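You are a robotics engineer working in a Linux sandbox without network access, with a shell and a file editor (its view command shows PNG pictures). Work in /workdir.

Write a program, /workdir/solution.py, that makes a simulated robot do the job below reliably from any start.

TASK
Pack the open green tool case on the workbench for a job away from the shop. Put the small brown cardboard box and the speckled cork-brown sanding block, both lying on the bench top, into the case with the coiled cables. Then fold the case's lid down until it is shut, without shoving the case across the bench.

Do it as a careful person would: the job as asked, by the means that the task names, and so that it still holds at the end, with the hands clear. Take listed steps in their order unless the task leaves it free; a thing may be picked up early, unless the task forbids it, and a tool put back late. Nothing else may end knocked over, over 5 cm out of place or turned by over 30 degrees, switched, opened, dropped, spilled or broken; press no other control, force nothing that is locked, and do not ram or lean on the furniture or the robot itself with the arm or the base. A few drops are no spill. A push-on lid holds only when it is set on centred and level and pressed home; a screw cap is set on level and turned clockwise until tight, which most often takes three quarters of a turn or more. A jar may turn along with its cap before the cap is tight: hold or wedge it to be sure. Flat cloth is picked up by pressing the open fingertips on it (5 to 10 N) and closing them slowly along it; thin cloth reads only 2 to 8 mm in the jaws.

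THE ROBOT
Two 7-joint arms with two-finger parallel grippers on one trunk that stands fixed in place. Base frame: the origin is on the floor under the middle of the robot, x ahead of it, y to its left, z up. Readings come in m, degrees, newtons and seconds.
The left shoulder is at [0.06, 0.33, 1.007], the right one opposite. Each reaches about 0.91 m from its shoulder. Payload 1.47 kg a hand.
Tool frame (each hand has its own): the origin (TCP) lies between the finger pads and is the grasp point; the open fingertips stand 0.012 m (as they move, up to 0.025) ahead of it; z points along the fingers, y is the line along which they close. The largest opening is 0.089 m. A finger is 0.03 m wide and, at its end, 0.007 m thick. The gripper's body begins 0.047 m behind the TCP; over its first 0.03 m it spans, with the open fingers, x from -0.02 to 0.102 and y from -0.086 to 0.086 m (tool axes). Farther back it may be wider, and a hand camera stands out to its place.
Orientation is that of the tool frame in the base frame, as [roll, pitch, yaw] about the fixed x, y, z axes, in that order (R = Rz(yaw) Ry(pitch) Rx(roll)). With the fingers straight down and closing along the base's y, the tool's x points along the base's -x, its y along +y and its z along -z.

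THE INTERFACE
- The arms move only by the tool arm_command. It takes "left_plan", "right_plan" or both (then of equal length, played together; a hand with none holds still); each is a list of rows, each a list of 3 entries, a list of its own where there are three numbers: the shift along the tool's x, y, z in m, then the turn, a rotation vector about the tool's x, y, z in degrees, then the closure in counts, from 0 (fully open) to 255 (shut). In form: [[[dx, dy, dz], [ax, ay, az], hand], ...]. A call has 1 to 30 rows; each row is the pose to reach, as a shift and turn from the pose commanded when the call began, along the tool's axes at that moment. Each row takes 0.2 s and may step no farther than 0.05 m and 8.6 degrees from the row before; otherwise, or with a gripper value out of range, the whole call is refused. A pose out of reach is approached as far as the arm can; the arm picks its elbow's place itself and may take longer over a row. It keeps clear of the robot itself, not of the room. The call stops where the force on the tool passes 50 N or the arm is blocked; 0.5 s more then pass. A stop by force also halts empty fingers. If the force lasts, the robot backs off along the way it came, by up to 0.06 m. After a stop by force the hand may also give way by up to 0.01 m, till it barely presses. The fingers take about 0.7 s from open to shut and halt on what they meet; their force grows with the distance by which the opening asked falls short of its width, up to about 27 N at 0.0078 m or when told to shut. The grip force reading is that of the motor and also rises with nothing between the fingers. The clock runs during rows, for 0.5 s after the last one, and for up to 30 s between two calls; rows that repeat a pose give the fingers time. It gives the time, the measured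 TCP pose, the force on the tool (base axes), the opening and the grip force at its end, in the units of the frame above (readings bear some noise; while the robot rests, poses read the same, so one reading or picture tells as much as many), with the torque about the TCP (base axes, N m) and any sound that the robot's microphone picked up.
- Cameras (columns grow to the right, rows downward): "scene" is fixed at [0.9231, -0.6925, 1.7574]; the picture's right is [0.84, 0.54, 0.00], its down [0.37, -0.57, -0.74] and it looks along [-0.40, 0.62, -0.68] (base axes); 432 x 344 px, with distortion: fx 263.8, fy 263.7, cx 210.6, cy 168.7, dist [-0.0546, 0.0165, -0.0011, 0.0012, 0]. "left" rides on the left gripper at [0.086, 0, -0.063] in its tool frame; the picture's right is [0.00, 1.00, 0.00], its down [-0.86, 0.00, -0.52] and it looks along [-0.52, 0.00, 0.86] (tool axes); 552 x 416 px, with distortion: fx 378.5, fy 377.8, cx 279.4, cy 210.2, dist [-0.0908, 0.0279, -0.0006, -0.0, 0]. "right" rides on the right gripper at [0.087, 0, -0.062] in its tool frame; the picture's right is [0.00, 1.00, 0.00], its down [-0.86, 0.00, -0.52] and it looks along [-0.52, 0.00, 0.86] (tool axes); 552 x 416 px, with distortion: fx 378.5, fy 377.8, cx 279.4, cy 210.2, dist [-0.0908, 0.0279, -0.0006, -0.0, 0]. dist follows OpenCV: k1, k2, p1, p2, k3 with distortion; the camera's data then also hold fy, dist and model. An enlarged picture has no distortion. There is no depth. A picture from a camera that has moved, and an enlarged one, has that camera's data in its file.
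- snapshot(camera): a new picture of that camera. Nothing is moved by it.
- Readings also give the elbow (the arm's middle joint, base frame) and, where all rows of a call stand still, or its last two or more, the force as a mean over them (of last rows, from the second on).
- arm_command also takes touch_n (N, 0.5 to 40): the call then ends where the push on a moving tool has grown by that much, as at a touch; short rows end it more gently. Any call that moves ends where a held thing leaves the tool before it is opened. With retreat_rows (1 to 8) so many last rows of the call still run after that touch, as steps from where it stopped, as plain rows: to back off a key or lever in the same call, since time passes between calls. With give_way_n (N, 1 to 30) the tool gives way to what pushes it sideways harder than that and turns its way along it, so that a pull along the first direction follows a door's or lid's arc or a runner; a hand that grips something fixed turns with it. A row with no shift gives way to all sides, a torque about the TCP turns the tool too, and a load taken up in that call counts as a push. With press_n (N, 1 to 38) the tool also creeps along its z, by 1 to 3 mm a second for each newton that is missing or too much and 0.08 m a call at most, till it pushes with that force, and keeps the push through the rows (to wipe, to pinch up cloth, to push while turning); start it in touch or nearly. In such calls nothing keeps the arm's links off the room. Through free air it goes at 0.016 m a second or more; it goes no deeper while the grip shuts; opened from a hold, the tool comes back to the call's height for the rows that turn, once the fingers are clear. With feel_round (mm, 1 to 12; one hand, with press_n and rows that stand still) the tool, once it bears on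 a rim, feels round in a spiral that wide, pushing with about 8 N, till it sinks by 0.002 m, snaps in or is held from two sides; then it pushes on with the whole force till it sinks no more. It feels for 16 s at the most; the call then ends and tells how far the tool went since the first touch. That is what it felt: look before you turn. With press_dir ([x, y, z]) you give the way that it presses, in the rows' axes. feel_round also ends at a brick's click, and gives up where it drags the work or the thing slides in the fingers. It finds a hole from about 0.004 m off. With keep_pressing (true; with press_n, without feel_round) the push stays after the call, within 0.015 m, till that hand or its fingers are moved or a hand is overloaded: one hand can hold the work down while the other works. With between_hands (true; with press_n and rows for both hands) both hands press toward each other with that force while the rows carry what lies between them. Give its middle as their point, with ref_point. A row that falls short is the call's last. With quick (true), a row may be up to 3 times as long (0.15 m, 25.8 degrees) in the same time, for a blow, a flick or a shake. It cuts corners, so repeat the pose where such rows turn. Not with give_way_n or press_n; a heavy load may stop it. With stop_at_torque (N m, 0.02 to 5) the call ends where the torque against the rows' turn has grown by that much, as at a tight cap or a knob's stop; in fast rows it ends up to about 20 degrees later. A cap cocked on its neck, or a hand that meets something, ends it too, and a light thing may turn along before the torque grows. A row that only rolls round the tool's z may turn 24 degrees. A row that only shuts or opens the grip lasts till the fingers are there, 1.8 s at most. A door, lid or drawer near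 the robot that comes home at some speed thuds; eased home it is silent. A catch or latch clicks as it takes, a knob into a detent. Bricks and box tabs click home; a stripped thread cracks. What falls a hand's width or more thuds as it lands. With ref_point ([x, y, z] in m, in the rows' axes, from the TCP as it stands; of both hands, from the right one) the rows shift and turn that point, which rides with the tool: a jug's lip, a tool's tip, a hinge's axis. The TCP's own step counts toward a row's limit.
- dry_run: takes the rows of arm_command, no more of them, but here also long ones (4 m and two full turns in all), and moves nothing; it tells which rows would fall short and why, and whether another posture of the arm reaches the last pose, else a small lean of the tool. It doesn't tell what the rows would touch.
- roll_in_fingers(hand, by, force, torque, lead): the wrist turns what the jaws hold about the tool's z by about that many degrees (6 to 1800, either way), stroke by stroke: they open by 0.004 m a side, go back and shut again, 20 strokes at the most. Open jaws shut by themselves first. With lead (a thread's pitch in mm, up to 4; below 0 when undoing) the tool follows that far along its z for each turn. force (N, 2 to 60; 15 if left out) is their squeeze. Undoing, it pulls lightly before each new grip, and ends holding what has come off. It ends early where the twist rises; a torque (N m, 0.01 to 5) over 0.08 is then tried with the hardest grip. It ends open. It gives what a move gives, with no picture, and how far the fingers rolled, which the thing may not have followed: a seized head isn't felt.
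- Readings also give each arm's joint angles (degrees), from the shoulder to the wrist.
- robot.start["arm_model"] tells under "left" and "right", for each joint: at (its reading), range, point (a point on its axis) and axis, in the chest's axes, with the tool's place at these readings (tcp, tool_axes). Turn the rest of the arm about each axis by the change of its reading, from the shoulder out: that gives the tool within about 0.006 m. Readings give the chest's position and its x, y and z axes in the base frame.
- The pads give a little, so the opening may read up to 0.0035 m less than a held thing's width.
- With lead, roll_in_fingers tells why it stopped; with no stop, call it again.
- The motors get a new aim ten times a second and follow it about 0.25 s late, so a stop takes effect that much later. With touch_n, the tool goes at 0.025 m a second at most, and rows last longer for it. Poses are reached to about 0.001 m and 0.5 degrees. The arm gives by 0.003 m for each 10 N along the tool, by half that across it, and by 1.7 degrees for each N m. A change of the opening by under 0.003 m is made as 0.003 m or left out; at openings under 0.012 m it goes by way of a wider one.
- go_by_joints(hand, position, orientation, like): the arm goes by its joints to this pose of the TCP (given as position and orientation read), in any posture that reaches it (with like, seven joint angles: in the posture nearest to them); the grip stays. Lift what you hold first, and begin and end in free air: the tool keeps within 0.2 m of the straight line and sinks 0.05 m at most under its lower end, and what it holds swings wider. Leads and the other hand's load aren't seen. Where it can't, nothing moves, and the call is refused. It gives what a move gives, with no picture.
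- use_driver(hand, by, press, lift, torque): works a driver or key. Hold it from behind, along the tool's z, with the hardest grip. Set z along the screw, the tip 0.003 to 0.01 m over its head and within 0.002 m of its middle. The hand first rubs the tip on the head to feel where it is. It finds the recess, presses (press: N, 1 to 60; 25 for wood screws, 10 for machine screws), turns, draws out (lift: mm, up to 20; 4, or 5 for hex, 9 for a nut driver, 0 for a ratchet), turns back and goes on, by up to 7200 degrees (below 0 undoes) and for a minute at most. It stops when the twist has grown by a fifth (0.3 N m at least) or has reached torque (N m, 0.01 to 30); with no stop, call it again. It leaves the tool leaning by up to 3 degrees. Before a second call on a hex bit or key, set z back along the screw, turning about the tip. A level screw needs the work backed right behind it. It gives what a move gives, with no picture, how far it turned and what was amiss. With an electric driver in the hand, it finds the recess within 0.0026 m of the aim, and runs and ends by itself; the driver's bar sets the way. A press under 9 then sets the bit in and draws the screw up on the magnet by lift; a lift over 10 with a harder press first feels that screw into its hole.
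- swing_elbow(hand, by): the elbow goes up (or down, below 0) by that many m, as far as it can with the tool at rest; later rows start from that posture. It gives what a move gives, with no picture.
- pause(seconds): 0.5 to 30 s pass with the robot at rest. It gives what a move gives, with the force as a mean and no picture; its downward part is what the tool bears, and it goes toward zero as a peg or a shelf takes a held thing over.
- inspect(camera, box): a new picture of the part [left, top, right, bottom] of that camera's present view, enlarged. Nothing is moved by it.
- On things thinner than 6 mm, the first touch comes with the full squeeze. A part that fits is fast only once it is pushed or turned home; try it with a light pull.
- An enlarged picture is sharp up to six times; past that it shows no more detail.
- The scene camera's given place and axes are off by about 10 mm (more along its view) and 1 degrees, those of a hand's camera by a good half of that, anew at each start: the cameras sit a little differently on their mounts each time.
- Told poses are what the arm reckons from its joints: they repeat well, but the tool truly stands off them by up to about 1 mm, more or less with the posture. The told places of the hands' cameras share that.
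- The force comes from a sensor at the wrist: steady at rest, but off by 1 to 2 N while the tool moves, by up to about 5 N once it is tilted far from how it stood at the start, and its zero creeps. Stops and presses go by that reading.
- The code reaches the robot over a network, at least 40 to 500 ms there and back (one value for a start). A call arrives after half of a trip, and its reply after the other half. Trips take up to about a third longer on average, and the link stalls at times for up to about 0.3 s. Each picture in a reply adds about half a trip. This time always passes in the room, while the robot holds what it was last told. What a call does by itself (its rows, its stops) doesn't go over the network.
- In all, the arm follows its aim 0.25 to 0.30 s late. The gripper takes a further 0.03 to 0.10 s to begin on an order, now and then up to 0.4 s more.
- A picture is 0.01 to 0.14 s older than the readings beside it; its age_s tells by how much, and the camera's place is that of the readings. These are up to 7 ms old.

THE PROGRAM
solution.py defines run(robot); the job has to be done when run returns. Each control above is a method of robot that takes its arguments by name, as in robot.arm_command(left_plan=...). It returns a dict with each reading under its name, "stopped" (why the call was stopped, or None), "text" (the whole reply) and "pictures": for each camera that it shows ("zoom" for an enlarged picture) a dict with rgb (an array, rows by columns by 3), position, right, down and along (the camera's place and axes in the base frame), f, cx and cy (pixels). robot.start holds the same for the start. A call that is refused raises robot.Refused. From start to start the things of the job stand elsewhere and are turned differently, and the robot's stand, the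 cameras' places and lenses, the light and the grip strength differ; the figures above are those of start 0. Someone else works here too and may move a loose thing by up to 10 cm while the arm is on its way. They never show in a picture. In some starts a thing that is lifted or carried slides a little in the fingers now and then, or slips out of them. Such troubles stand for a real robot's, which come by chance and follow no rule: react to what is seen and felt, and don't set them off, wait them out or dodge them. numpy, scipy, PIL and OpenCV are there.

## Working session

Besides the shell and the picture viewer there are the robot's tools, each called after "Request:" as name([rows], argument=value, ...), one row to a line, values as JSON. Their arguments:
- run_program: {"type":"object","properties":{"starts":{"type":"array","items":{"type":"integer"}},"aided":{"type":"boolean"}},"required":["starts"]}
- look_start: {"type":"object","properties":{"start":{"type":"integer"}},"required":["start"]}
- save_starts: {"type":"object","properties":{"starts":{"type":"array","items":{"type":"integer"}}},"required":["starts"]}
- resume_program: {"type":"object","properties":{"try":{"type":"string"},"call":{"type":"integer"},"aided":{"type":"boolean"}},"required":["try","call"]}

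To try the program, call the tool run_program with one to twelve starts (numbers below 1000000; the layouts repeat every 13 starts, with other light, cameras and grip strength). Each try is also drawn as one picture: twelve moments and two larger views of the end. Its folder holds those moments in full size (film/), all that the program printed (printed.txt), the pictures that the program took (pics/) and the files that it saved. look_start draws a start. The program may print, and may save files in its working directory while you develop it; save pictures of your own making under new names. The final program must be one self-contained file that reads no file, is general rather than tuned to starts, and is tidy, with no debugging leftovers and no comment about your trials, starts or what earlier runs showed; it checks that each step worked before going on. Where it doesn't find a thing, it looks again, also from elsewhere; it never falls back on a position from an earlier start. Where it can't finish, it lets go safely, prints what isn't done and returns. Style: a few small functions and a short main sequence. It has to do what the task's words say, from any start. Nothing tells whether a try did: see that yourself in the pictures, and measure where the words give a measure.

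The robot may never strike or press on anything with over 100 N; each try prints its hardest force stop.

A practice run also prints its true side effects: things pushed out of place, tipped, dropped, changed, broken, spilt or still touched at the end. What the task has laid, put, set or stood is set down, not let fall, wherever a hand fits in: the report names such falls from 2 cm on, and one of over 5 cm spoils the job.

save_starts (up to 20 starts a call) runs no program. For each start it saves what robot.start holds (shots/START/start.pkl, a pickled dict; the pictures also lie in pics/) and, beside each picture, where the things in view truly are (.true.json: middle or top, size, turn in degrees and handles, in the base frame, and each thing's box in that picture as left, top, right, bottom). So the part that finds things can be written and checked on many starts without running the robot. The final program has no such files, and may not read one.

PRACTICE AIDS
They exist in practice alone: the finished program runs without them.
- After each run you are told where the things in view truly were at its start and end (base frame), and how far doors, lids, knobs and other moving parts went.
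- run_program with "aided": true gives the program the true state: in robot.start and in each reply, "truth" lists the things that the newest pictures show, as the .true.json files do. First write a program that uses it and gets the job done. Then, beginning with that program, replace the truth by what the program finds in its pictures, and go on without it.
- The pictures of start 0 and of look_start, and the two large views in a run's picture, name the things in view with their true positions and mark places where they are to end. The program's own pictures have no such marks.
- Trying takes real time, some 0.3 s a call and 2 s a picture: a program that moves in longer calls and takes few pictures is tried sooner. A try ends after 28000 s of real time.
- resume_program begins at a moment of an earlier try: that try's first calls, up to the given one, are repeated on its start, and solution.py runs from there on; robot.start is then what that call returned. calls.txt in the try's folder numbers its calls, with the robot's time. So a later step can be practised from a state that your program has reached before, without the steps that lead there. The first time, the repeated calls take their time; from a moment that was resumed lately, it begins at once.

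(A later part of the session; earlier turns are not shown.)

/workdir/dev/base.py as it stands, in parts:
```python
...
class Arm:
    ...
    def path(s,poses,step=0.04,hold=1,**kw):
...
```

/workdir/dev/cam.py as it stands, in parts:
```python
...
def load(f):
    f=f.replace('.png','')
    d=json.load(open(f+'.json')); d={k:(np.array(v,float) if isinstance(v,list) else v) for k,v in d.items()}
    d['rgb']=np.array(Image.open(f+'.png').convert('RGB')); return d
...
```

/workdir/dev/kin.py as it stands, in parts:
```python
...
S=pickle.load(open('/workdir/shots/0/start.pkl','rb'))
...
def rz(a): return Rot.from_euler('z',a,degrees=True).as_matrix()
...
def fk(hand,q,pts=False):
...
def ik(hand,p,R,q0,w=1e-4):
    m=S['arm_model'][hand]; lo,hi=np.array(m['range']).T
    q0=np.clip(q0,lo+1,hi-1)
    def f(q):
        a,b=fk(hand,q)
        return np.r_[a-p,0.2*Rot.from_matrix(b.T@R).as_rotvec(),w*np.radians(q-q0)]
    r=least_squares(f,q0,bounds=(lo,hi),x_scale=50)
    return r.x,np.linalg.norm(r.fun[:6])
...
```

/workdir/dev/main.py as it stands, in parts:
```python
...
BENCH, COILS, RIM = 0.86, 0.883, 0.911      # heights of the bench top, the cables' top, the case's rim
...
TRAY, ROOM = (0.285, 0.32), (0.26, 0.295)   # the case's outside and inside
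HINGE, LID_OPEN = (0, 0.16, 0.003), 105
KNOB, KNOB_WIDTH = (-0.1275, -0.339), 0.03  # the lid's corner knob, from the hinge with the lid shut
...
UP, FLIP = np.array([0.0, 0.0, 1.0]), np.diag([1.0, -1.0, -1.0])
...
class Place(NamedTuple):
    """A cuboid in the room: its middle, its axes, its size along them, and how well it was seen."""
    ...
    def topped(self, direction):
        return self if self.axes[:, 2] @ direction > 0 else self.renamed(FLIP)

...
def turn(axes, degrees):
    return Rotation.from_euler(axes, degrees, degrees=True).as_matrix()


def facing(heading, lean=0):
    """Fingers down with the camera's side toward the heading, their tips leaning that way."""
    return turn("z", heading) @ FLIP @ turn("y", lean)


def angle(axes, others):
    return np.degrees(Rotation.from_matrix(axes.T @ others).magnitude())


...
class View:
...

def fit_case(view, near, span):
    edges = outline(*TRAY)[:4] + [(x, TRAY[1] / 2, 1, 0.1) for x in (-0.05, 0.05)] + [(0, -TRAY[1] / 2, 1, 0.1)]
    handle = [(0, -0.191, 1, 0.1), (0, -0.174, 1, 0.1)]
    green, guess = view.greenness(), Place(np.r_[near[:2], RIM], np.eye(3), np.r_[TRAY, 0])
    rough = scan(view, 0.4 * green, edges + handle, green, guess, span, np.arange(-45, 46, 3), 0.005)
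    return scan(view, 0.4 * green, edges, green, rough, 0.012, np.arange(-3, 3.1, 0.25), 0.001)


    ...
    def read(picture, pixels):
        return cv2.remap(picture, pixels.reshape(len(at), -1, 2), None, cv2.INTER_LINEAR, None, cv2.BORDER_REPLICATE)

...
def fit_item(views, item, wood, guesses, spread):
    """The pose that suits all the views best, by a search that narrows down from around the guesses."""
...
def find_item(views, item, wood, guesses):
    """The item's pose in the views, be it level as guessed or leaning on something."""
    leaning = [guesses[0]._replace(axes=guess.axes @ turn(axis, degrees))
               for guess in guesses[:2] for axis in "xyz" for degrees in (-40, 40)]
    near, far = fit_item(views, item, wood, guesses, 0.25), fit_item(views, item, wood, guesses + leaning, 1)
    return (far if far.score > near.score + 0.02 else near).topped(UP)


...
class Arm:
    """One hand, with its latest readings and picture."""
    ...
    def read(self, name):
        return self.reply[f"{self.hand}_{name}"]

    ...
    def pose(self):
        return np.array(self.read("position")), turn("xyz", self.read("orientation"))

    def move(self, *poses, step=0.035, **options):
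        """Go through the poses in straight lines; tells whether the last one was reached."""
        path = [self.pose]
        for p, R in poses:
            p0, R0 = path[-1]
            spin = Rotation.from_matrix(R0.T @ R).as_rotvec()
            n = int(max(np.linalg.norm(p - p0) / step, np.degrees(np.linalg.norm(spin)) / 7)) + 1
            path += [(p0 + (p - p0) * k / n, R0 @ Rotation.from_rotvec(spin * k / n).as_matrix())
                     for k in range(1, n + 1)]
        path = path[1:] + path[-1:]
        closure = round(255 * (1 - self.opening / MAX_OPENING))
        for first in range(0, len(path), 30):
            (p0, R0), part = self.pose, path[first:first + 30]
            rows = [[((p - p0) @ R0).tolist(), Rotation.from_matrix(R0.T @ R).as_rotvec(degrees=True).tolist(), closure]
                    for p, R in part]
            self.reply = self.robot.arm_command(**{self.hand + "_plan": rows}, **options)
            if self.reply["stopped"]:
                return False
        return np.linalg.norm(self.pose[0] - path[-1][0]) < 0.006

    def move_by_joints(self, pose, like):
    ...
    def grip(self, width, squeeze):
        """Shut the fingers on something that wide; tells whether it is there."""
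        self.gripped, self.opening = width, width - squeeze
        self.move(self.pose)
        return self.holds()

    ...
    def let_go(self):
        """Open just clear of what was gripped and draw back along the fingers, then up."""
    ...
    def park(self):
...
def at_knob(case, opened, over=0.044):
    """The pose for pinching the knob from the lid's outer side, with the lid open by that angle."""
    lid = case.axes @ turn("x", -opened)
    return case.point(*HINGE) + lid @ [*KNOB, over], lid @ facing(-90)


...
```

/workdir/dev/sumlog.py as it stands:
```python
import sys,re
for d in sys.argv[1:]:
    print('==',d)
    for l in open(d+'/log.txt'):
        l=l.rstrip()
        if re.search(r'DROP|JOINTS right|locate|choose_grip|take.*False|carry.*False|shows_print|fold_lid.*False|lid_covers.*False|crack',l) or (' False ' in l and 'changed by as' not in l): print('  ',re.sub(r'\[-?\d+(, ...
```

```bash
cd /workdir && grep -n -i "go_by\|refus" runs/015_start2/calls.txt | cut -c1-400; ls runs/015_start2; grep -n -A22 "^def at_knob" dev/main_v1.py; for d in runs/01[0-3]_start*; do [ -f $d/log.txt ] && (echo -n "$d "; grep -h " left " $d/log.txt | awk 'NR>1' | grep -o "\[-\?[0-9]*\(, -\?[0-9]*\)\{6\}\]" | tr -d ' ' | awk 'NR==1||NR==4||NR==6||NR==7' | tr '\n' ' '; echo); done
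```

```text
80:80 161.5 s go_by_joints
calls.txt
film
film.png
log.txt
pics
printed.txt
solution.py
435:def at_knob(case, angle, over=0.044):
436-    """The pose for pinching the knob from the lid's outer side, with the lid open by that angle."""
437-    lid = turn("xz", [-angle, case.heading])
438-    return case.point(*HINGE) + lid @ [*KNOB, over], lid @ facing(-90)
439-
440-
441-def fold_lid(arm, case):
442-    """Pinch the lid's knob, lead it round the hinge and ease it home; tells whether it came all the way."""
443-    behind_lid = np.array([0.30, 0.58, 1.33]), turn("xz", [-LID_OPEN, 20]) @ facing(-90)
444-    arm.move_by_joints(behind_lid, like=[-32, 17, -55, 95, 110, 161, -90])
445-    arm.opening = 2 * KNOB_WIDTH
446-    arm.move(at_knob(case, LID_OPEN, 0.11), at_knob(case, LID_OPEN, 0.07))
447-    arm.move(at_knob(case, LID_OPEN), touch_n=4)
448-    if arm.grip(KNOB_WIDTH, 0.01) and arm.move(*[at_knob(case, angle) for angle in np.arange(LID_OPEN - 3, 3, -3)]):
449-        arm.move(at_knob(case, -0.8), step=0.003, touch_n=4)
450-    home = arm.holds() and arm.pose[0][2] < at_knob(case, 0.8)[0][2]
451-    arm.let_go(0.06)
452-    return home
453-
454-
455-def lid_covers(arm, case):
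456-    view = arm.look_from(case, OVER_CASE[0])
457-    return view.plan(greenness(view), case.point(0, 0, 0.04), case.heading, 50, 0.002).mean() > 0.9
runs/010_start15 [-6,34,-42,84,111,143,-103] [62,40,-41,64,31,81,-65] [61,46,-40,59,28,83,-62] [56,47,-38,45,27,93,-59] 
runs/010_start16 [-4,26,-44,95,102,145,-109] [51,25,-13,80,11,71,-54] [52,30,-13,77,7,72,-50] [51,31,-12,66,6,83,-50] 
runs/010_start17 [86,-75,-79,99,30,80,-85] [175,-45,-107,78,-40,80,-25] [175,-58,-94,75,-57,90,-18] [175,-58,-94,75,-57,90,-18] 
runs/010_start18 [-1,20,-50,103,94,147,-114] [39,17,6,92,2,66,-46] [41,22,5,88,-2,69,-42] [41,21,6,79,-2,78,-42] 
runs/010_start19 [-3,26,-46,95,102,146,-109] [52,25,-15,80,11,71,-54] [54,30,-14,77,8,72,-51] [52,30,-14,67,7,82,-51] 
runs/010_start20 [2,19,-44,102,98,138,-112] [53,33,-13,68,12,75,-50] [54,40,-13,62,8,79,-47] [52,42,-12,47,8,90,-47] 
runs/010_start21 [3,20,-45,102,98,139,-112] [54,33,-14,68,13,75,-51] [55,39,-14,63,10,78,-48] [53,42,-14,47,9,90,-47] 
runs/010_start22 [79,-81,-76,100,25,85,-78] [92,17,-59,100,22,68,-63] [90,24,-56,98,21,68,-62] [89,22,-56,90,18,77,-60] 
runs/010_start23 [0,21,-52,103,95,148,-114] [41,17,4,91,3,67,-46] [46,22,0,89,0,68,-43] [46,21,1,80,0,77,-43] 
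runs/010_start24 [-45,27,2,84,87,135,-107] [9,20,33,90,-6,68,-47] [14,25,31,87,-13,70,-42] [15,24,31,79,-12,79,-43] 
runs/010_start25 [85,-69,-83,99,35,83,-88] [175,-44,-109,78,-39,79,-26] [175,-62,-89,75,-61,93,-17] [175,-62,-89,74,-61,93,-18] 
runs/012_start14 
runs/012_start15 
runs/012_start17 [21,7,-21,111,14,44,-30] 
runs/012_start20 [-1,12,-15,104,-2,44,16] 
runs/012_start22 
runs/012_start25 
runs/013_start17 [43,10,-29,108,7,42,-2] [87,-46,-102,96,56,98,-101] [86,-45,-99,99,58,96,-102] [77,33,-51,79,31,76,-65] 
runs/013_start20 [-2,15,3,96,-22,62,78] [87,-35,-104,103,65,100,-107] [86,-32,-102,106,68,99,-108] [71,40,-44,66,32,80,-60] 
runs/013_start25 [39,-42,-88,95,62,115,-86] [86,-45,-98,100,57,95,-101] [75,39,-49,75,29,78,-63] [75,39,-49,75,29,77,-63] 
```

```bash
cd /workdir && python - <<'E'
import pickle,sys
sys.path.insert(0,'dev')
from kin import *
np.set_printoptions(precision=2,suppress=True,linewidth=200)
for s in range(13):
    T=pickle.load(open(f'shots/{s}/start.pkl','rb'))
    print(s,T['left_position'],T['left_orientation'],T['left_joint angles'],'|',T['right_position'],T['right_joint angles'],T['chest position'])
for q in ([-32, 17, -55, 95, 110, 161, -90],[-6,34,-42,84,111,143,-103],[-45,27,2,84,87,135,-107],[40,-35,-94,95,67,120,-88]):
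    p,R,P=fk('left',q,True); print(q,p,R[:,2],R[:,0],'elbow',P[3],'wrist',P[4])
E
grep -n "go_by_joints" -B3 -A3 runs/010_start15/solution.py | head -60; grep -n "move_by_joints" -B4 -A3 runs/010_start15/solution.py | tail -30
```

```text
0 [0.3054, 0.0973, 1.3279] [-180.0, 0.0, 180.0] [34.9, -2.3, 8.0, 54.0, 0.4, 128.2, -136.9] | [0.2885, -0.1389, 1.3276] [44.5, -10.7, -3.3, 63.3, -0.7, 127.4, -139.3] [-0.0001, -0.0, 1.0068]
1 [0.3157, 0.0531, 1.3279] [-180.0, 0.0, 179.9] [42.6, 9.1, 6.5, 38.9, -1.4, 132.0, -132.0] | [0.2755, -0.1631, 1.328] [49.3, -15.5, -7.3, 67.4, -2.5, 127.8, -139.3] [-0.0001, -0.0, 1.0069]
2 [0.288, 0.1399, 1.3281] [-179.9, 0.1, 179.9] [42.0, -11.0, -1.6, 63.4, -0.4, 127.4, -139.9] | [0.2948, -0.1253, 1.328] [37.4, -8.1, 2.9, 60.6, 0.5, 127.4, -139.2] [0.0, -0.0001, 1.0071]
3 [0.2986, 0.1163, 1.3271] [179.9, 0.0, 179.9] [37.3, -6.3, 3.8, 58.8, 0.5, 127.6, -138.7] | [0.2988, -0.1163, 1.3276] [40.7, -6.2, 0.9, 58.6, 0.1, 127.6, -138.2] [-0.0001, 0.0002, 1.0069]
4 [0.3115, 0.076, 1.3276] [180.0, 0.1, 179.9] [50.0, 2.4, -5.1, 48.3, 0.2, 129.2, -135.0] | [0.2848, -0.1467, 1.3278] [43.1, -12.2, -2.7, 64.6, -0.7, 127.5, -140.0] [0.0, -0.0, 1.0071]
5 [0.2967, 0.1211, 1.3278] [-180.0, 0.0, -180.0] [35.7, -7.3, 4.5, 59.7, 0.8, 127.5, -139.3] | [0.2917, -0.1329, 1.3276] [36.7, -9.5, 2.8, 62.1, 0.6, 127.4, -140.1] [-0.0001, 0.0, 1.007]
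6 [0.312, 0.0749, 1.3277] [-180.0, 0.1, -180.0] [38.0, 2.9, 8.1, 47.6, -0.6, 129.5, -134.2] | [0.2699, -0.173, 1.3275] [51.8, -17.5, -8.9, 69.1, -3.4, 128.1, -138.8] [0.0001, -0.0001, 1.007]
7 [0.3035, 0.1027, 1.3276] [-180.0, 0.0, -180.0] [35.0, -3.5, 7.2, 55.5, 0.6, 128.0, -137.5] | [0.2524, -0.1978, 1.328] [57.7, -22.6, -11.8, 72.4, -5.9, 129.5, -136.9] [0.0001, 0.0001, 1.0069]
8 [0.3033, 0.1033, 1.3277] [-180.0, 0.0, 179.9] [37.5, -3.6, 4.9, 55.6, 0.4, 128.0, -137.4] | [0.2621, -0.1842, 1.3278] [50.5, -19.5, -8.2, 70.7, -3.5, 128.6, -139.4] [0.0, 0.0001, 1.0069]
9 [0.2778, 0.1595, 1.3281] [180.0, 0.0, 180.0] [51.2, -14.8, -8.5, 66.8, -2.8, 127.8, -138.7] | [0.3013, -0.1098, 1.3275] [40.5, -4.9, 1.7, 57.2, 0.2, 127.7, -137.7] [-0.0001, -0.0, 1.007]
10 [0.297, 0.1207, 1.3277] [180.0, 0.0, -180.0] [32.9, -7.2, 6.9, 59.6, 1.1, 127.5, -139.6] | [0.2944, -0.1266, 1.3275] [37.3, -8.2, 2.9, 60.7, 0.5, 127.6, -139.5] [-0.0, 0.0, 1.0068]
11 [0.2912, 0.1334, 1.3274] [179.9, -0.1, -179.9] [45.6, -9.6, -3.9, 62.2, -0.8, 127.5, -138.7] | [0.2945, -0.125, 1.3279] [36.1, -8.0, 4.0, 60.4, 0.7, 127.5, -139.6] [-0.0002, 0.0, 1.0069]
12 [0.2936, 0.1268, 1.328] [180.0, -0.1, -179.9] [37.7, -8.3, 2.5, 60.8, 0.5, 127.6, -139.4] | [0.286, -0.144, 1.3281] [50.8, -11.8, -8.0, 64.1, -2.1, 127.5, -138.3] [-0.0001, 0.0, 1.0071]
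[-32, 17, -55, 95, 110, 161, -90] [0.31 0.58 1.33] [ 0.32 -0.91  0.27] [-0.1   0.25  0.96] elbow [0.13 0.43 1.28] wrist [0.16 0.78 1.27]
[-6, 34, -42, 84, 111, 143, -103] [0.56 0.39 1.22] [-0.02 -0.97  0.24] [0.01 0.24 0.97] elbow [0.25 0.39 1.23] wrist [0.49 0.63 1.18]
[-45, 27, 2, 84, 87, 135, -107] [0.51 0.45 1.23] [-0.01 -0.97  0.23] [-0.01  0.23  0.97] elbow [0.19 0.46 1.24] wrist [0.44 0.69 1.19]
[40, -35, -94, 95, 67, 120, -88] [0.31 0.58 1.33] [ 0.35 -0.91  0.24] [-0.06  0.23  0.97] elbow [-0.04  0.48  1.24] wrist [0.15 0.78 1.27]
```

```bash
cd /workdir && cat dev/main.py > solution.py && cat >> solution.py <<'E'


def run(robot):
    left, right = Arm(robot, "left"), Arm(robot, "right")
    def gbj(arm, pose, like):
        o = Rotation.from_matrix(pose[1]).as_euler("xyz", degrees=True)
        try:
            arm.reply = robot.go_by_joints(hand=arm.hand, position=pose[0].tolist(), orientation=o.tolist(), like=like)
            print("ok", arm.reply["t"], arm.read("joint angles"), arm.read("elbow"), arm.reply["stopped"])
        except robot.Refused as e:
            print("refused", e)
    behind = np.array([0.30, 0.58, 1.33]), turn("xz", [-LID_OPEN, 20]) @ facing(-90)
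    gbj(left, behind, [-32, 17, -55, 95, 110, 161, -90])
    left.park(); print(left.read("joint angles"))
    gbj(left, behind, [-32, 17, -55, 95, 110, 161, -90])
    far = np.array([0.45, 0.55, 1.28]), turn("x", -LID_OPEN) @ facing(-90)
    gbj(left, far, [-45, 27, 2, 84, 87, 135, -107])
    p, R = right.pose
    for tp, tR in [(np.array([0.62, -0.52, 0.96]), facing(90, -25)), (np.array([0.62, -0.3, 0.96]), facing(45, 20)), (np.array([0.62, -0.3, 0.96]), facing(-90, 35))]:
        r = robot.dry_run(right_plan=[[((tp - p) @ R).tolist(), Rotation.from_matrix(R.T @ tR).as_rotvec(degrees=True).tolist(), 0]])
        print({k: v for k, v in r.items() if k != "pictures"})
E
```

```text
(no output)
```

Request:
run_program(starts=[2], aided=true)

```text
start 2: the program ran to its end; ended at 4 s after 7 calls; force stops 0; side effects: none; picture: runs/016_start2/film.png
truly, at the start (base frame, m): cardboard box middle [0.592, -0.301, 0.882], turned 80.0 degrees; small tool case top [0.69, 0.085, 0.868], turned 0.0 degrees; sanding block middle [0.721, -0.21, 0.875], turned 27.0 degrees; small tool case lid middle [0.69, 0.316, 1.071], turned to 105.0 degrees (shut 0.0, open 105.0)
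truly, at the end (base frame, m): cardboard box middle [0.592, -0.301, 0.882], turned 80.0 degrees; small tool case top [0.69, 0.085, 0.868], turned 0.0 degrees; sanding block middle [0.721, -0.21, 0.875], turned 27.0 degrees; small tool case lid middle [0.69, 0.316, 1.071], turned to 105.0 degrees (shut 0.0, open 105.0)
truly, parts that move: small tool case lid turns from 0 (shut) to 105 (open) degrees: 105 at the start, 105 to 105 on the way, 105 at the end
way there; nothing moved
[16.2, -30.3, -31.1, 75.4, -19.7, 129.6, -114.1]
refused it found no way there; nothing moved
refused it found no way there; nothing moved
{'stopped': None, 'text': 'every row is in reach', 'every row is in reach': '', 'truth': [{'name': 'cardboard box', 'centre': [0.592, -0.301, 0.882], 'size': [0.07, 0.06, 0.045], 'yaw': 80.0, 'tilt': 0, 'foot_top_z': [0.86, 0.905]}, {'name': 'small tool case', 'top': [0.69, 0.085, 0.868], 'size': [0.245, 0.28], 'yaw': 0.0}, {'name': 'sanding block', 'centre': [0.721, -0.21, 0.875], 'size': [0.11, 0.062, 0.03], 'yaw': 27.0, 'tilt': 0, 'foot_top_z': [0.86, 0.89]}, {'name': 'small tool case lid', 'centre': [0.69, 0.316, 1.071], 'handles': [[0.69, 0.352, 1.217]], 'moves': 'turns', 'axis': [-1.0, 0.0, 0.0], 'pivot': [0.69, 0.245, 0.914], 'now': 105.0, 'shut_open': [0.0, 105.0]}]}
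{'stopped': None, 'text': 'every row is in reach', 'every row is in reach': '', 'truth': [{'name': 'cardboard box', 'centre': [0.592, -0.301, 0.882], 'size': [0.07, 0.06, 0.045], 'yaw': 80.0, 'tilt': 0, 'foot_top_z': [0.86, 0.905]}, {'name': 'small tool case', 'top': [0.69, 0.085, 0.868], 'size': [0.245, 0.28], 'yaw': 0.0}, {'name': 'sanding block', 'centre': [0.721, -0.21, 0.875], 'size': [0.11, 0.062, 0.03], 'yaw': 27.0, 'tilt': 0, 'foot_top_z': [0.86, 0.89]}, {'name': 'small tool case lid', 'centre': [0.69, 0.316, 1.071], 'handles': [[0.69, 0.352, 1.217]], 'moves': 'turns', 'axis': [-1.0, 0.0, 0.0], 'pivot': [0.69, 0.245, 0.914], 'now': 105.0, 'shut_open': [0.0, 105.0]}]}
{'stopped': None, 'text': "right hand would fall short: row 1 (row 1: the arm would meet the robot's body; short by 0.186 m and 34.0 degrees; another posture of the arm reaches the last pose)", 'right hand would fall short': "row 1 (row 1: the arm would meet the robot's body; short by 0.186 m and 34.0 degrees; another posture of the arm reaches the last pose)", 'truth': [{'name': 'cardboard box', 'centre': [0.592, -0.301, 0.882], 'size': [0.07, 0.06, 0.045], 'yaw': 80.0, 'tilt': 0, 'foot_top_z': [0.86, 0.905]}, {'name': 'small tool case', 'top': [0.69, 0.085, 0.868], 'size': [0.245, 0.28], 'yaw': 0.0}, {'name': 'sanding block', 'centre': [0.721, -0.21, 0.875], 'size': [0.11, 0.062, 0.03], 'yaw': 27.0, 'tilt': 0, 'foot_top_z': [0.86, 0.89]}, {'name': 'small tool case lid', 'centre': [0.69, 0.316, 1.071], 'handles': [[0.69, 0.352, 1.217]], 'moves': 'turns', 'axis': [-1.0, 0.0, 0.0], 'pivot': [0.69, 0.245, 0.914], 'now': 105.0, 'shut_open': [0.0, 105.0]}]}
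```

```bash
cd /workdir && python dev/sumlog.py runs/015_start0 | head -50; grep -n " False None" runs/015_start0/log.txt | cut -c1-220 | head -12; python dev/kin.py | tail -22
```

```text
== runs/015_start0
   locate ['block'] [0.581,-0.284,0.876] h3 z[-0.0,0.0,1.0] [108,60,28] s0.75
   locate ['box'] [0.692,-0.448,0.883] h8 z[0.0,-0.0,1.0] [70,60,45] s0.67
   locate ['box'] [0.691,-0.449,0.883] h9 z[-0.0,-0.0,1.0] [70,60,45] s0.66
   choose_grip ['box'] [0.691,-0.449,0.883] h9 z[-0.0,-0.0,1.0] [70,60,45] s0.66 lean 20 -> [0.585,0.142,0.906]
   DROP at [-0.009 -0.173  0.071]
   62.4 right [0.585,0.142,0.982] dz -0.0002 err 0.1897 str 0.580 False test drop [19,26,1,81,19,65,-76] elb [0.23,-0.27,1.25] [-0.2,-0.6,0.0] 0.066 0
   carry [] False
   locate ['box'] [0.636,-0.212,0.883] h100 z[0.0,0.0,1.0] [70,60,45] s0.62
   shows_print [] False
   choose_grip ['box'] [0.636,-0.212,0.883] h100 z[0.0,0.0,1.0] [70,60,45] s0.62 lean 20 -> [0.615,-0.488,0.882]
   locate ['box'] [0.615,-0.487,0.883] h89 z[0.0,-0.0,1.0] [70,60,45] s0.76
   shows_print [] False
   choose_grip ['box'] [0.615,-0.487,0.883] h89 z[-0.01,-1.0,-0.0] [45,60,70] s0.76 lean -25 -> [0.614,-0.488,0.895]
   125.7 right [0.614,-0.551,0.906] dz 0.0598 err 0.0598 str 0.647 False None [-50,78,59,21,4,118,-103] elb [0.28,-0.53,1.04] [0.2,0.4,-0.3] 0.0759 0.1
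   take ['box'] False
   126.5 right [0.612,-0.595,1.026] dz -0.0611 err 0.0757 str 0.688 False None [-50,78,59,21,4,118,-103] elb [0.28,-0.53,1.04] [0.3,0.4,-0.1] 0.0759 0.0
   134.3 JOINTS right [-3.1,-24.6,-8.5,107.5,1.0,72.4,-11.7] [0.4798,-0.4195,1.2198] None
   locate ['box'] [0.617,-0.484,0.883] h89 z[-0.0,-0.0,1.0] [70,60,45] s0.79
   shows_print [] False
   choose_grip ['box'] [0.617,-0.484,0.883] h-1 z[-1.0,0.01,-0.0] [45,70,60] s0.79 lean -25 -> [0.612,-0.488,0.89]
   162.2 right [0.612,-0.488,0.99] dz -0.0034 err 0.0184 str 0.520 False None [-5,55,-25,31,14,115,-19] elb [0.32,-0.38,1.13] [-0.2,-0.1,-0.7] 0.0693 10.
   carry [] False
   locate ['box'] [0.616,-0.484,0.883] h91 z[0.0,-0.0,1.0] [70,60,45] s0.74
   shows_print [] False
   choose_grip ['box'] [0.616,-0.484,0.883] h1 z[-1.0,-0.01,0.0] [45,70,60] s0.74 lean -25 -> [0.614,-0.488,0.89]
   203.6 right [0.614,-0.488,0.99] dz -0.0035 err 0.0184 str 0.522 False None [-12,55,-2,28,-3,115,-15] elb [0.32,-0.39,1.13] [0.0,-0.2,-1.2] 0.0693 9.7
   carry [] False
   locate ['box'] [0.617,-0.483,0.883] h90 z[0.0,-0.0,1.0] [70,60,45] s0.74
   shows_print [] False
   choose_grip ['box'] [0.617,-0.483,0.883] h0 z[-1.0,-0.0,0.0] [45,70,60] s0.74 lean -25 -> [0.618,-0.487,0.89]
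   245.3 right [0.618,-0.487,0.99] dz -0.0032 err 0.0174 str 0.525 False None [-13,57,3,24,-7,117,-14] elb [0.33,-0.39,1.12] [0.0,0.0,-0.1] 0.0693 9.7
   carry [] False
   locate ['box'] [0.617,-0.483,0.883] h90 z[0.0,-0.0,1.0] [70,60,45] s0.75
   shows_print [] False
   choose_grip ['box'] [0.617,-0.483,0.883] h0 z[-1.0,-0.01,0.0] [45,70,60] s0.75 lean -25 -> [0.614,-0.487,0.89]
   287.0 right [0.614,-0.487,0.99] dz -0.0031 err 0.0190 str 0.522 False None [-14,55,4,28,-8,115,-13] elb [0.32,-0.39,1.13] [-0.2,0.2,-0.5] 0.0693 10.8
   carry [] False
   locate ['box'] [0.623,-0.482,0.883] h91 z[0.0,-0.0,1.0] [70,60,45] s0.75
   shows_print [] False
   choose_grip ['box'] [0.623,-0.482,0.883] h1 z[-1.0,-0.02,0.0] [45,70,60] s0.75 lean -25 -> [0.611,-0.488,0.89]
   327.6 right [0.611,-0.488,0.99] dz -0.0029 err 0.0178 str 0.520 False None [-14,56,6,27,-10,117,-13] elb [0.32,-0.39,1.13] [0.0,0.0,-0.6] 0.0693 9.9
   carry [] False
   locate ['box'] [0.623,-0.482,0.883] h92 z[0.0,-0.0,1.0] [70,60,45] s0.74
   shows_print [] False
   choose_grip ['box'] [0.623,-0.482,0.883] h2 z[-1.0,-0.03,0.0] [45,70,60] s0.74 lean -25 -> [0.614,-0.488,0.89]
   369.0 right [0.614,-0.488,0.99] dz -0.0028 err 0.0187 str 0.522 False None [-14,54,6,30,-10,115,-14] elb [0.32,-0.39,1.13] [0.1,-0.4,-0.9] 0.0693 9.9
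   carry [] False
   locate ['box'] [0.624,-0.481,0.883] h92 z[0.0,-0.0,1.0] [70,60,45] s0.72
   shows_print [] False
85:125.7 right [0.614, -0.551, 0.906] dz 0.0598 err 0.0598 str 0.647 False None [-50, 78, 59, 21, 4, 118, -103] elb [0.28, -0.53, 1.04] [0.2, 0.4, -0.3] 0.0759 0.1 
87:126.5 right [0.612, -0.595, 1.026] dz -0.0611 err 0.0757 str 0.688 False None [-50, 78, 59, 21, 4, 118, -103] elb [0.28, -0.53, 1.04] [0.3, 0.4, -0.1] 0.0759 0.0 
107:162.2 right [0.612, -0.488, 0.99] dz -0.0034 err 0.0184 str 0.520 False None [-5, 55, -25, 31, 14, 115, -19] elb [0.32, -0.38, 1.13] [-0.2, -0.1, -0.7] 0.0693 10.4 
132:203.6 right [0.614, -0.488, 0.99] dz -0.0035 err 0.0184 str 0.522 False None [-12, 55, -2, 28, -3, 115, -15] elb [0.32, -0.39, 1.13] [0.0, -0.2, -1.2] 0.0693 9.7 
157:245.3 right [0.618, -0.487, 0.99] dz -0.0032 err 0.0174 str 0.525 False None [-13, 57, 3, 24, -7, 117, -14] elb [0.33, -0.39, 1.12] [0.0, 0.0, -0.1] 0.0693 9.7 
182:287.0 right [0.614, -0.487, 0.99] dz -0.0031 err 0.0190 str 0.522 False None [-14, 55, 4, 28, -8, 115, -13] elb [0.32, -0.39, 1.13] [-0.2, 0.2, -0.5] 0.0693 10.8 
207:327.6 right [0.611, -0.488, 0.99] dz -0.0029 err 0.0178 str 0.520 False None [-14, 56, 6, 27, -10, 117, -13] elb [0.32, -0.39, 1.13] [0.0, 0.0, -0.6] 0.0693 9.9 
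232:369.0 right [0.614, -0.488, 0.99] dz -0.0028 err 0.0187 str 0.522 False None [-14, 54, 6, 30, -10, 115, -14] elb [0.32, -0.39, 1.13] [0.1, -0.4, -0.9] 0.0693 9.9 
257:411.0 right [0.615, -0.487, 0.99] dz -0.0027 err 0.0198 str 0.523 False None [-15, 55, 11, 29, -14, 115, -12] elb [0.32, -0.39, 1.13] [-0.1, -0.2, -0.3] 0.0693 9.2 
120 0.4314116405985296
126 0.4056756873338551
132 0.378877623405272
138 0.35110229740487636
144 0.322441644841439
150 0.2929968049740057
156 0.26288192450820796
162 0.23223126237077676
168 0.20121320324787256
174 0.17005995991838907
180 0.13913659883875468
-3 0.6324200719584562
3 0.6391192037820492
9 0.6440792424099681
15 0.6472863013073704
21 0.6487314064642642
27 0.6484105153654222
33 0.6463245256037994
39 0.6424792729644359
45 0.6368855190169204
51 0.6295589284687453
57 0.6205200367674073
```

View /workdir/runs/015_start4/film.png

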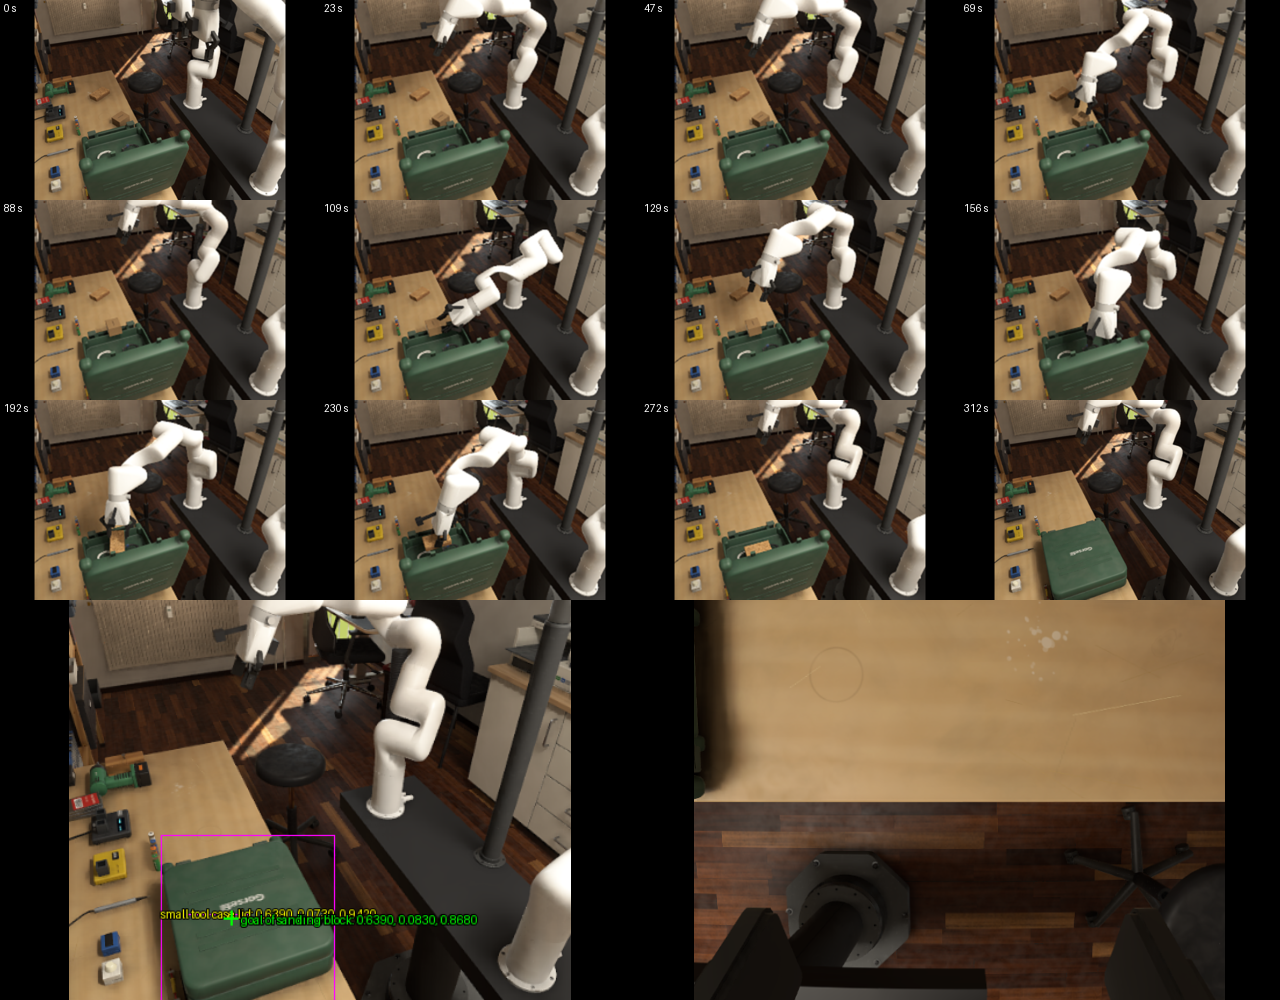

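```bash
cd /workdir && cat dev/main.py > solution.py && cat >> solution.py <<'E'


def run(robot):
    left, right = Arm(robot, "left"), Arm(robot, "right")
    out = []
    def J(tag, ok=None): out.append("%s %s %s elb %s" % (tag, ok, [int(a) for a in left.read("joint angles")], np.round(left.read("elbow"), 2).tolist()))
    t = [t for t in robot.start["truth"] if t["name"] == "small tool case"][0]
    case = Place(np.r_[t["top"][:2], RIM], np.eye(3), np.r_[TRAY, 0])
    right.park()
    J("a", left.move((np.array([0.47, 0.2, 1.33]), facing(180))))
    J("b", left.move((np.array([0.43, 0.62, 1.31]), facing(-110))))
    left.opening = 2 * KNOB_WIDTH
    J("c", left.move(at_knob(case, LID_OPEN, 0.11), at_knob(case, LID_OPEN, 0.07)))
    left.move(at_knob(case, LID_OPEN), touch_n=4)
    J("grip", left.grip(KNOB_WIDTH, 0.01))
    J("55", left.move(*[at_knob(case, opened) for opened in range(LID_OPEN - 3, 55, -3)]))
    J("6", left.move(*[at_knob(case, opened) for opened in range(54, 3, -3)]))
    J("home", left.move(at_knob(case, -0.8), step=0.003, touch_n=4))
    out.append("z %.4f %.4f" % (left.pose[0][2], at_knob(case, 0.8)[0][2]))
    left.let_go()
    J("park", left.move((np.array([0.43, 0.62, 1.31]), facing(-110))))
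    J("c", left.move(at_knob(case, LID_OPEN, 0.11)))
    open("log.txt", "w").write("\n".join(out) + "\n")
E
```

```text
(no output)
```

Request:
run_program(starts=[2,9,1], aided=true)

```text
start 2: the program crashed; ended at 15 s after 8 calls; force stops 0; side effects: none; picture: runs/017_start2/film.png
truly, at the start (base frame, m): cardboard box middle [0.592, -0.301, 0.882], turned 80.0 degrees; small tool case top [0.69, 0.085, 0.868], turned 0.0 degrees; sanding block middle [0.721, -0.21, 0.875], turned 27.0 degrees; small tool case lid middle [0.69, 0.316, 1.071], turned to 105.0 degrees (shut 0.0, open 105.0)
truly, at the end (base frame, m): cardboard box middle [0.592, -0.301, 0.882], turned 80.0 degrees; small tool case top [0.69, 0.085, 0.868], turned 0.0 degrees; sanding block middle [0.721, -0.21, 0.875], turned 27.0 degrees; small tool case lid middle [0.69, 0.316, 1.071], turned to 105.0 degrees (shut 0.0, open 105.0)
truly, parts that move: small tool case lid turns from 0 (shut) to 105 (open) degrees: 105 at the start, 105 to 105 on the way, 105 at the end
Traceback (most recent call last):
  File "solution.py", line 649, in run
    J("55", left.move(*[at_knob(case, opened) for opened in range(LID_OPEN - 3, 55, -3)]))
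            ~~~~~~~~~^^^^^^^^^^^^^^^^^^^^^^^^^^^^^^^^^^^^^^^^^^^^^^^^^^^^^^^^^^^^^^^^^^^^
  File "solution.py", line 347, in move
    self.reply = self.robot.arm_command(**{self.hand + "_plan": rows}, **options)
                 ~~~~~~~~~~~~~~~~~~~~~~^^^^^^^^^^^^^^^^^^^^^^^^^^^^^^^^^^^^^^^^^^
Refused: row 1 steps farther than a row can; nothing moved

start 9: the program crashed; ended at 17 s after 8 calls; force stops 0; side effects: none; picture: runs/017_start9/film.png
truly, at the start (base frame, m): cardboard box middle [0.672, -0.335, 0.882], turned 137.0 degrees; small tool case top [0.59, 0.135, 0.868], turned 0.0 degrees; sanding block middle [0.487, -0.169, 0.875], turned -89.0 degrees; small tool case lid middle [0.59, 0.366, 1.071], turned to 105.0 degrees (shut 0.0, open 105.0)
truly, at the end (base frame, m): cardboard box middle [0.672, -0.335, 0.882], turned 137.0 degrees; small tool case top [0.59, 0.135, 0.868], turned 0.0 degrees; sanding block middle [0.487, -0.169, 0.875], turned -89.0 degrees; small tool case lid middle [0.59, 0.366, 1.071], turned to 105.0 degrees (shut 0.0, open 105.0); orange-banded battery pack middle [0.732, -0.55, 0.885], turned -90.0 degrees
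truly, parts that move: small tool case lid turns from 0 (shut) to 105 (open) degrees: 105 at the start, 105 to 105 on the way, 105 at the end
Traceback (most recent call last):
  File "solution.py", line 649, in run
    J("55", left.move(*[at_knob(case, opened) for opened in range(LID_OPEN - 3, 55, -3)]))
            ~~~~~~~~~^^^^^^^^^^^^^^^^^^^^^^^^^^^^^^^^^^^^^^^^^^^^^^^^^^^^^^^^^^^^^^^^^^^^
  File "solution.py", line 347, in move
    self.reply = self.robot.arm_command(**{self.hand + "_plan": rows}, **options)
                 ~~~~~~~~~~~~~~~~~~~~~~^^^^^^^^^^^^^^^^^^^^^^^^^^^^^^^^^^^^^^^^^^
Refused: row 1 steps farther than a row can; nothing moved

start 1: the program crashed; ended at 13 s after 8 calls; force stops 0; side effects: none; picture: runs/017_start1/film.png
truly, at the start (base frame, m): cardboard box middle [0.509, -0.327, 0.882], turned 97.0 degrees; small tool case top [0.59, 0.035, 0.868], turned 0.0 degrees; sanding block middle [0.622, -0.442, 0.875], turned -121.0 degrees; small tool case lid middle [0.59, 0.266, 1.071], turned to 105.0 degrees (shut 0.0, open 105.0)
truly, at the end (base frame, m): cardboard box middle [0.509, -0.327, 0.882], turned 97.0 degrees; small tool case top [0.59, 0.035, 0.868], turned 0.0 degrees; sanding block middle [0.622, -0.442, 0.875], turned -121.0 degrees; small tool case lid middle [0.59, 0.266, 1.071], turned to 105.0 degrees (shut 0.0, open 105.0); small tool case left latch middle [0.498, -0.145, 0.905], slid to 0.023 (shut 0.0, open 0.023)
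truly, parts that move: small tool case lid turns from 0 (shut) to 105 (open) degrees: 105 at the start, 105 to 105 on the way, 105 at the end; small tool case left latch slides from 0 (shut) to 23 (open) mm: 23 at the start, 23 to 23 on the way, 23 at the end
Traceback (most recent call last):
  File "solution.py", line 649, in run
    J("55", left.move(*[at_knob(case, opened) for opened in range(LID_OPEN - 3, 55, -3)]))
            ~~~~~~~~~^^^^^^^^^^^^^^^^^^^^^^^^^^^^^^^^^^^^^^^^^^^^^^^^^^^^^^^^^^^^^^^^^^^^
  File "solution.py", line 347, in move
    self.reply = self.robot.arm_command(**{self.hand + "_plan": rows}, **options)
                 ~~~~~~~~~~~~~~~~~~~~~~^^^^^^^^^^^^^^^^^^^^^^^^^^^^^^^^^^^^^^^^^^
Refused: row 1 steps farther than a row can; nothing moved
```

```bash
cd /workdir && tail -n 20 runs/017_start*/log.txt
```

```text
tail: cannot open 'runs/017_start*/log.txt' for reading: No such file or directory
```

```bash
cd /workdir && python - <<'E'
s=open('dev/main.py').read()
old='''            if self.reply["stopped"]:
                return False
        return np.linalg.norm(self.pose[0] - path[-1][0]) < 0.006
'''
new='''            if self.reply["stopped"] or not near(self.pose, part[-1], 0.006, 5):
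                return False
        return True
'''
assert old in s
s=s.replace(old,new)
old='''def angle(axes, others):
    return np.degrees(Rotation.from_matrix(axes.T @ others).magnitude())
'''
new=old+'''

def near(pose, other, distance, degrees):
    return np.linalg.norm(pose[0] - other[0]) < distance and angle(pose[1], other[1]) < degrees
'''
s=s.replace(old,new)
s=s.replace("def fit_case(view, near, span):","def fit_case(view, around, span):").replace("np.r_[near[:2], RIM]","np.r_[around[:2], RIM]")
s=s.replace('''    near, far = fit_item(views, item, wood, guesses, 0.25), fit_item(views, item, wood, guesses + leaning, 1)
    return (far if far.score > near.score + 0.02 else near).topped(UP)''','''    flat, free = fit_item(views, item, wood, guesses, 0.25), fit_item(views, item, wood, guesses + leaning, 1)
    return (free if free.score > flat.score + 0.02 else flat).topped(UP)''')
open('dev/main.py','w').write(s)
E
cat > dev/lid_tail.py <<'E'


def run(robot):
    left, right = Arm(robot, "left"), Arm(robot, "right")
    out = []
    def J(tag, ok=None):
        out.append("%s %s %s %s elb %s" % (tag, ok, np.round(left.pose[0], 2).tolist(), [int(a) for a in left.read("joint angles")], np.round(left.read("elbow"), 2).tolist()))
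        open("log.txt", "w").write("\n".join(out) + "\n")
    t = [t for t in robot.start["truth"] if t["name"] == "small tool case"][0]
    case = Place(np.r_[t["top"][:2], RIM], np.eye(3), np.r_[TRAY, 0])
    right.park()
    J("a", left.move((np.array([0.47, 0.2, 1.30]), facing(180))))
    J("b", left.move((np.array([0.43, 0.62, 1.31]), facing(-110))))
    left.opening = 2 * KNOB_WIDTH
    J("c", left.move(at_knob(case, LID_OPEN, 0.11), at_knob(case, LID_OPEN, 0.07)))
E
cat dev/main.py dev/lid_tail.py > solution.py
python - <<'E'
import sys; sys.path.insert(0,'/workdir/dev')
from kin import *
FLIP=np.diag([1.,-1,-1])
np.set_printoptions(precision=0,suppress=True)
for p,h in (([0.47,0.2,1.33],180),([0.47,0.2,1.3],180),([0.40,0.2,1.33],180),([0.38,0.33,1.33],200),([0.43,0.62,1.31],250),([0.35,0.58,1.31],250)):
    q,e=ik('left',np.array(p),rz(h)@FLIP,np.array([10,10,0,50,0,128,-137.])); print(p,q,round(e,4))
E
```

```text
[0.47, 0.2, 1.33] [  18.   21.    0.   23.   -0.  133. -162.] 0.0156
[0.47, 0.2, 1.3] [  14.   17.    6.   34.   -2.  129. -161.] 0.0
[0.4, 0.2, 1.33] [  16.    6.    6.   43.   -1.  131. -159.] 0.0
[0.38, 0.33, 1.33] [   7.   -6.   -6.   57.   -1.  128. -159.] 0.0
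[0.43, 0.62, 1.31] [ -38.   25.    0.   23.   -0.  129. -148.] 0.0191
[0.35, 0.58, 1.31] [ -19.    4.  -24.   51.    2.  125. -152.] 0.0
```

```bash
cd /workdir && cat > dev/emu.py <<'E'
import sys; sys.path.insert(0,'/workdir/dev')
from kin import *
import main
from main import facing, at_knob, Place, RIM, TRAY, turn, UP
def jac(hand,q):
    m=S['arm_model'][hand]; R=np.eye(3); t=np.zeros(3); A=[];P=[]
    for i in range(7):
        a=np.array(m['axis'][i]); a/=np.linalg.norm(a); p=np.array(m['point'][i])
        A.append(R@a); P.append(R@p+t)
        Ri=Rot.from_rotvec(a*np.radians(q[i]-m['at'][i])).as_matrix(); t=t+R@(p-Ri@p); R=R@Ri
    pos=R@np.array(m['tcp'])+t
    return pos+[0,0,1.007],R@np.array(m['tool_axes']).T,np.array([np.r_[np.cross(a,pos-p),a] for a,p in zip(A,P)]).T
def emu(hand,q,poses,trace=None):
    q=np.array(q,float); lo,hi=np.array(S['arm_model'][hand]['range']).T
    p0,R0,_=jac(hand,q)
    for p,R in poses:
        w=Rot.from_matrix(R0.T@R).as_rotvec(); n=int(max(np.linalg.norm(p-p0)/0.02,np.degrees(np.linalg.norm(w))/4))+1
        for k in range(1,n+1):
            pt,Rt=p0+(p-p0)*k/n,R0@Rot.from_rotvec(w*k/n).as_matrix()
            for it in range(3):
                a,b,J=jac(hand,q); e=np.r_[pt-a,Rot.from_matrix(Rt@b.T).as_rotvec()]
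                q=np.clip(q+np.degrees(J.T@np.linalg.solve(J@J.T+1e-4*np.eye(6),e)),lo,hi)
            if trace is not None: trace.append(np.r_[q,np.linalg.norm(pt-jac(hand,q)[0])*1000])
        p0,R0=p,R
    return q
np.set_printoptions(precision=0,suppress=True,linewidth=200)
def case(x,y): return Place(np.r_[x,y,RIM],np.eye(3),np.r_[TRAY,0])
if __name__=='__main__':
    q=[42,-11,-1.6,63.4,-0.4,127.4,-139.9]; c=case(0.69,0.085)
    for poses in ([(np.array([0.22,0.53,1.31]),facing(-90))],[(np.array([0.30,0.58,1.33]),turn("xz",[-105,20])@facing(-90))],[at_knob(c,105,0.11),at_knob(c,105)],[at_knob(c,a) for a in range(102,3,-3)]):
        q=emu('left',q,poses); print(q)
E
python dev/emu.py
```

```text
[  16.  -30.  -31.   75.  -19.  129. -114.]
[ 40. -35. -95.  95.  68. 122. -89.]
[  99.  -46. -108.   89.   59.   96. -101.]
[ 175.  -46. -120.   67.  -36.   82.  -33.]
```

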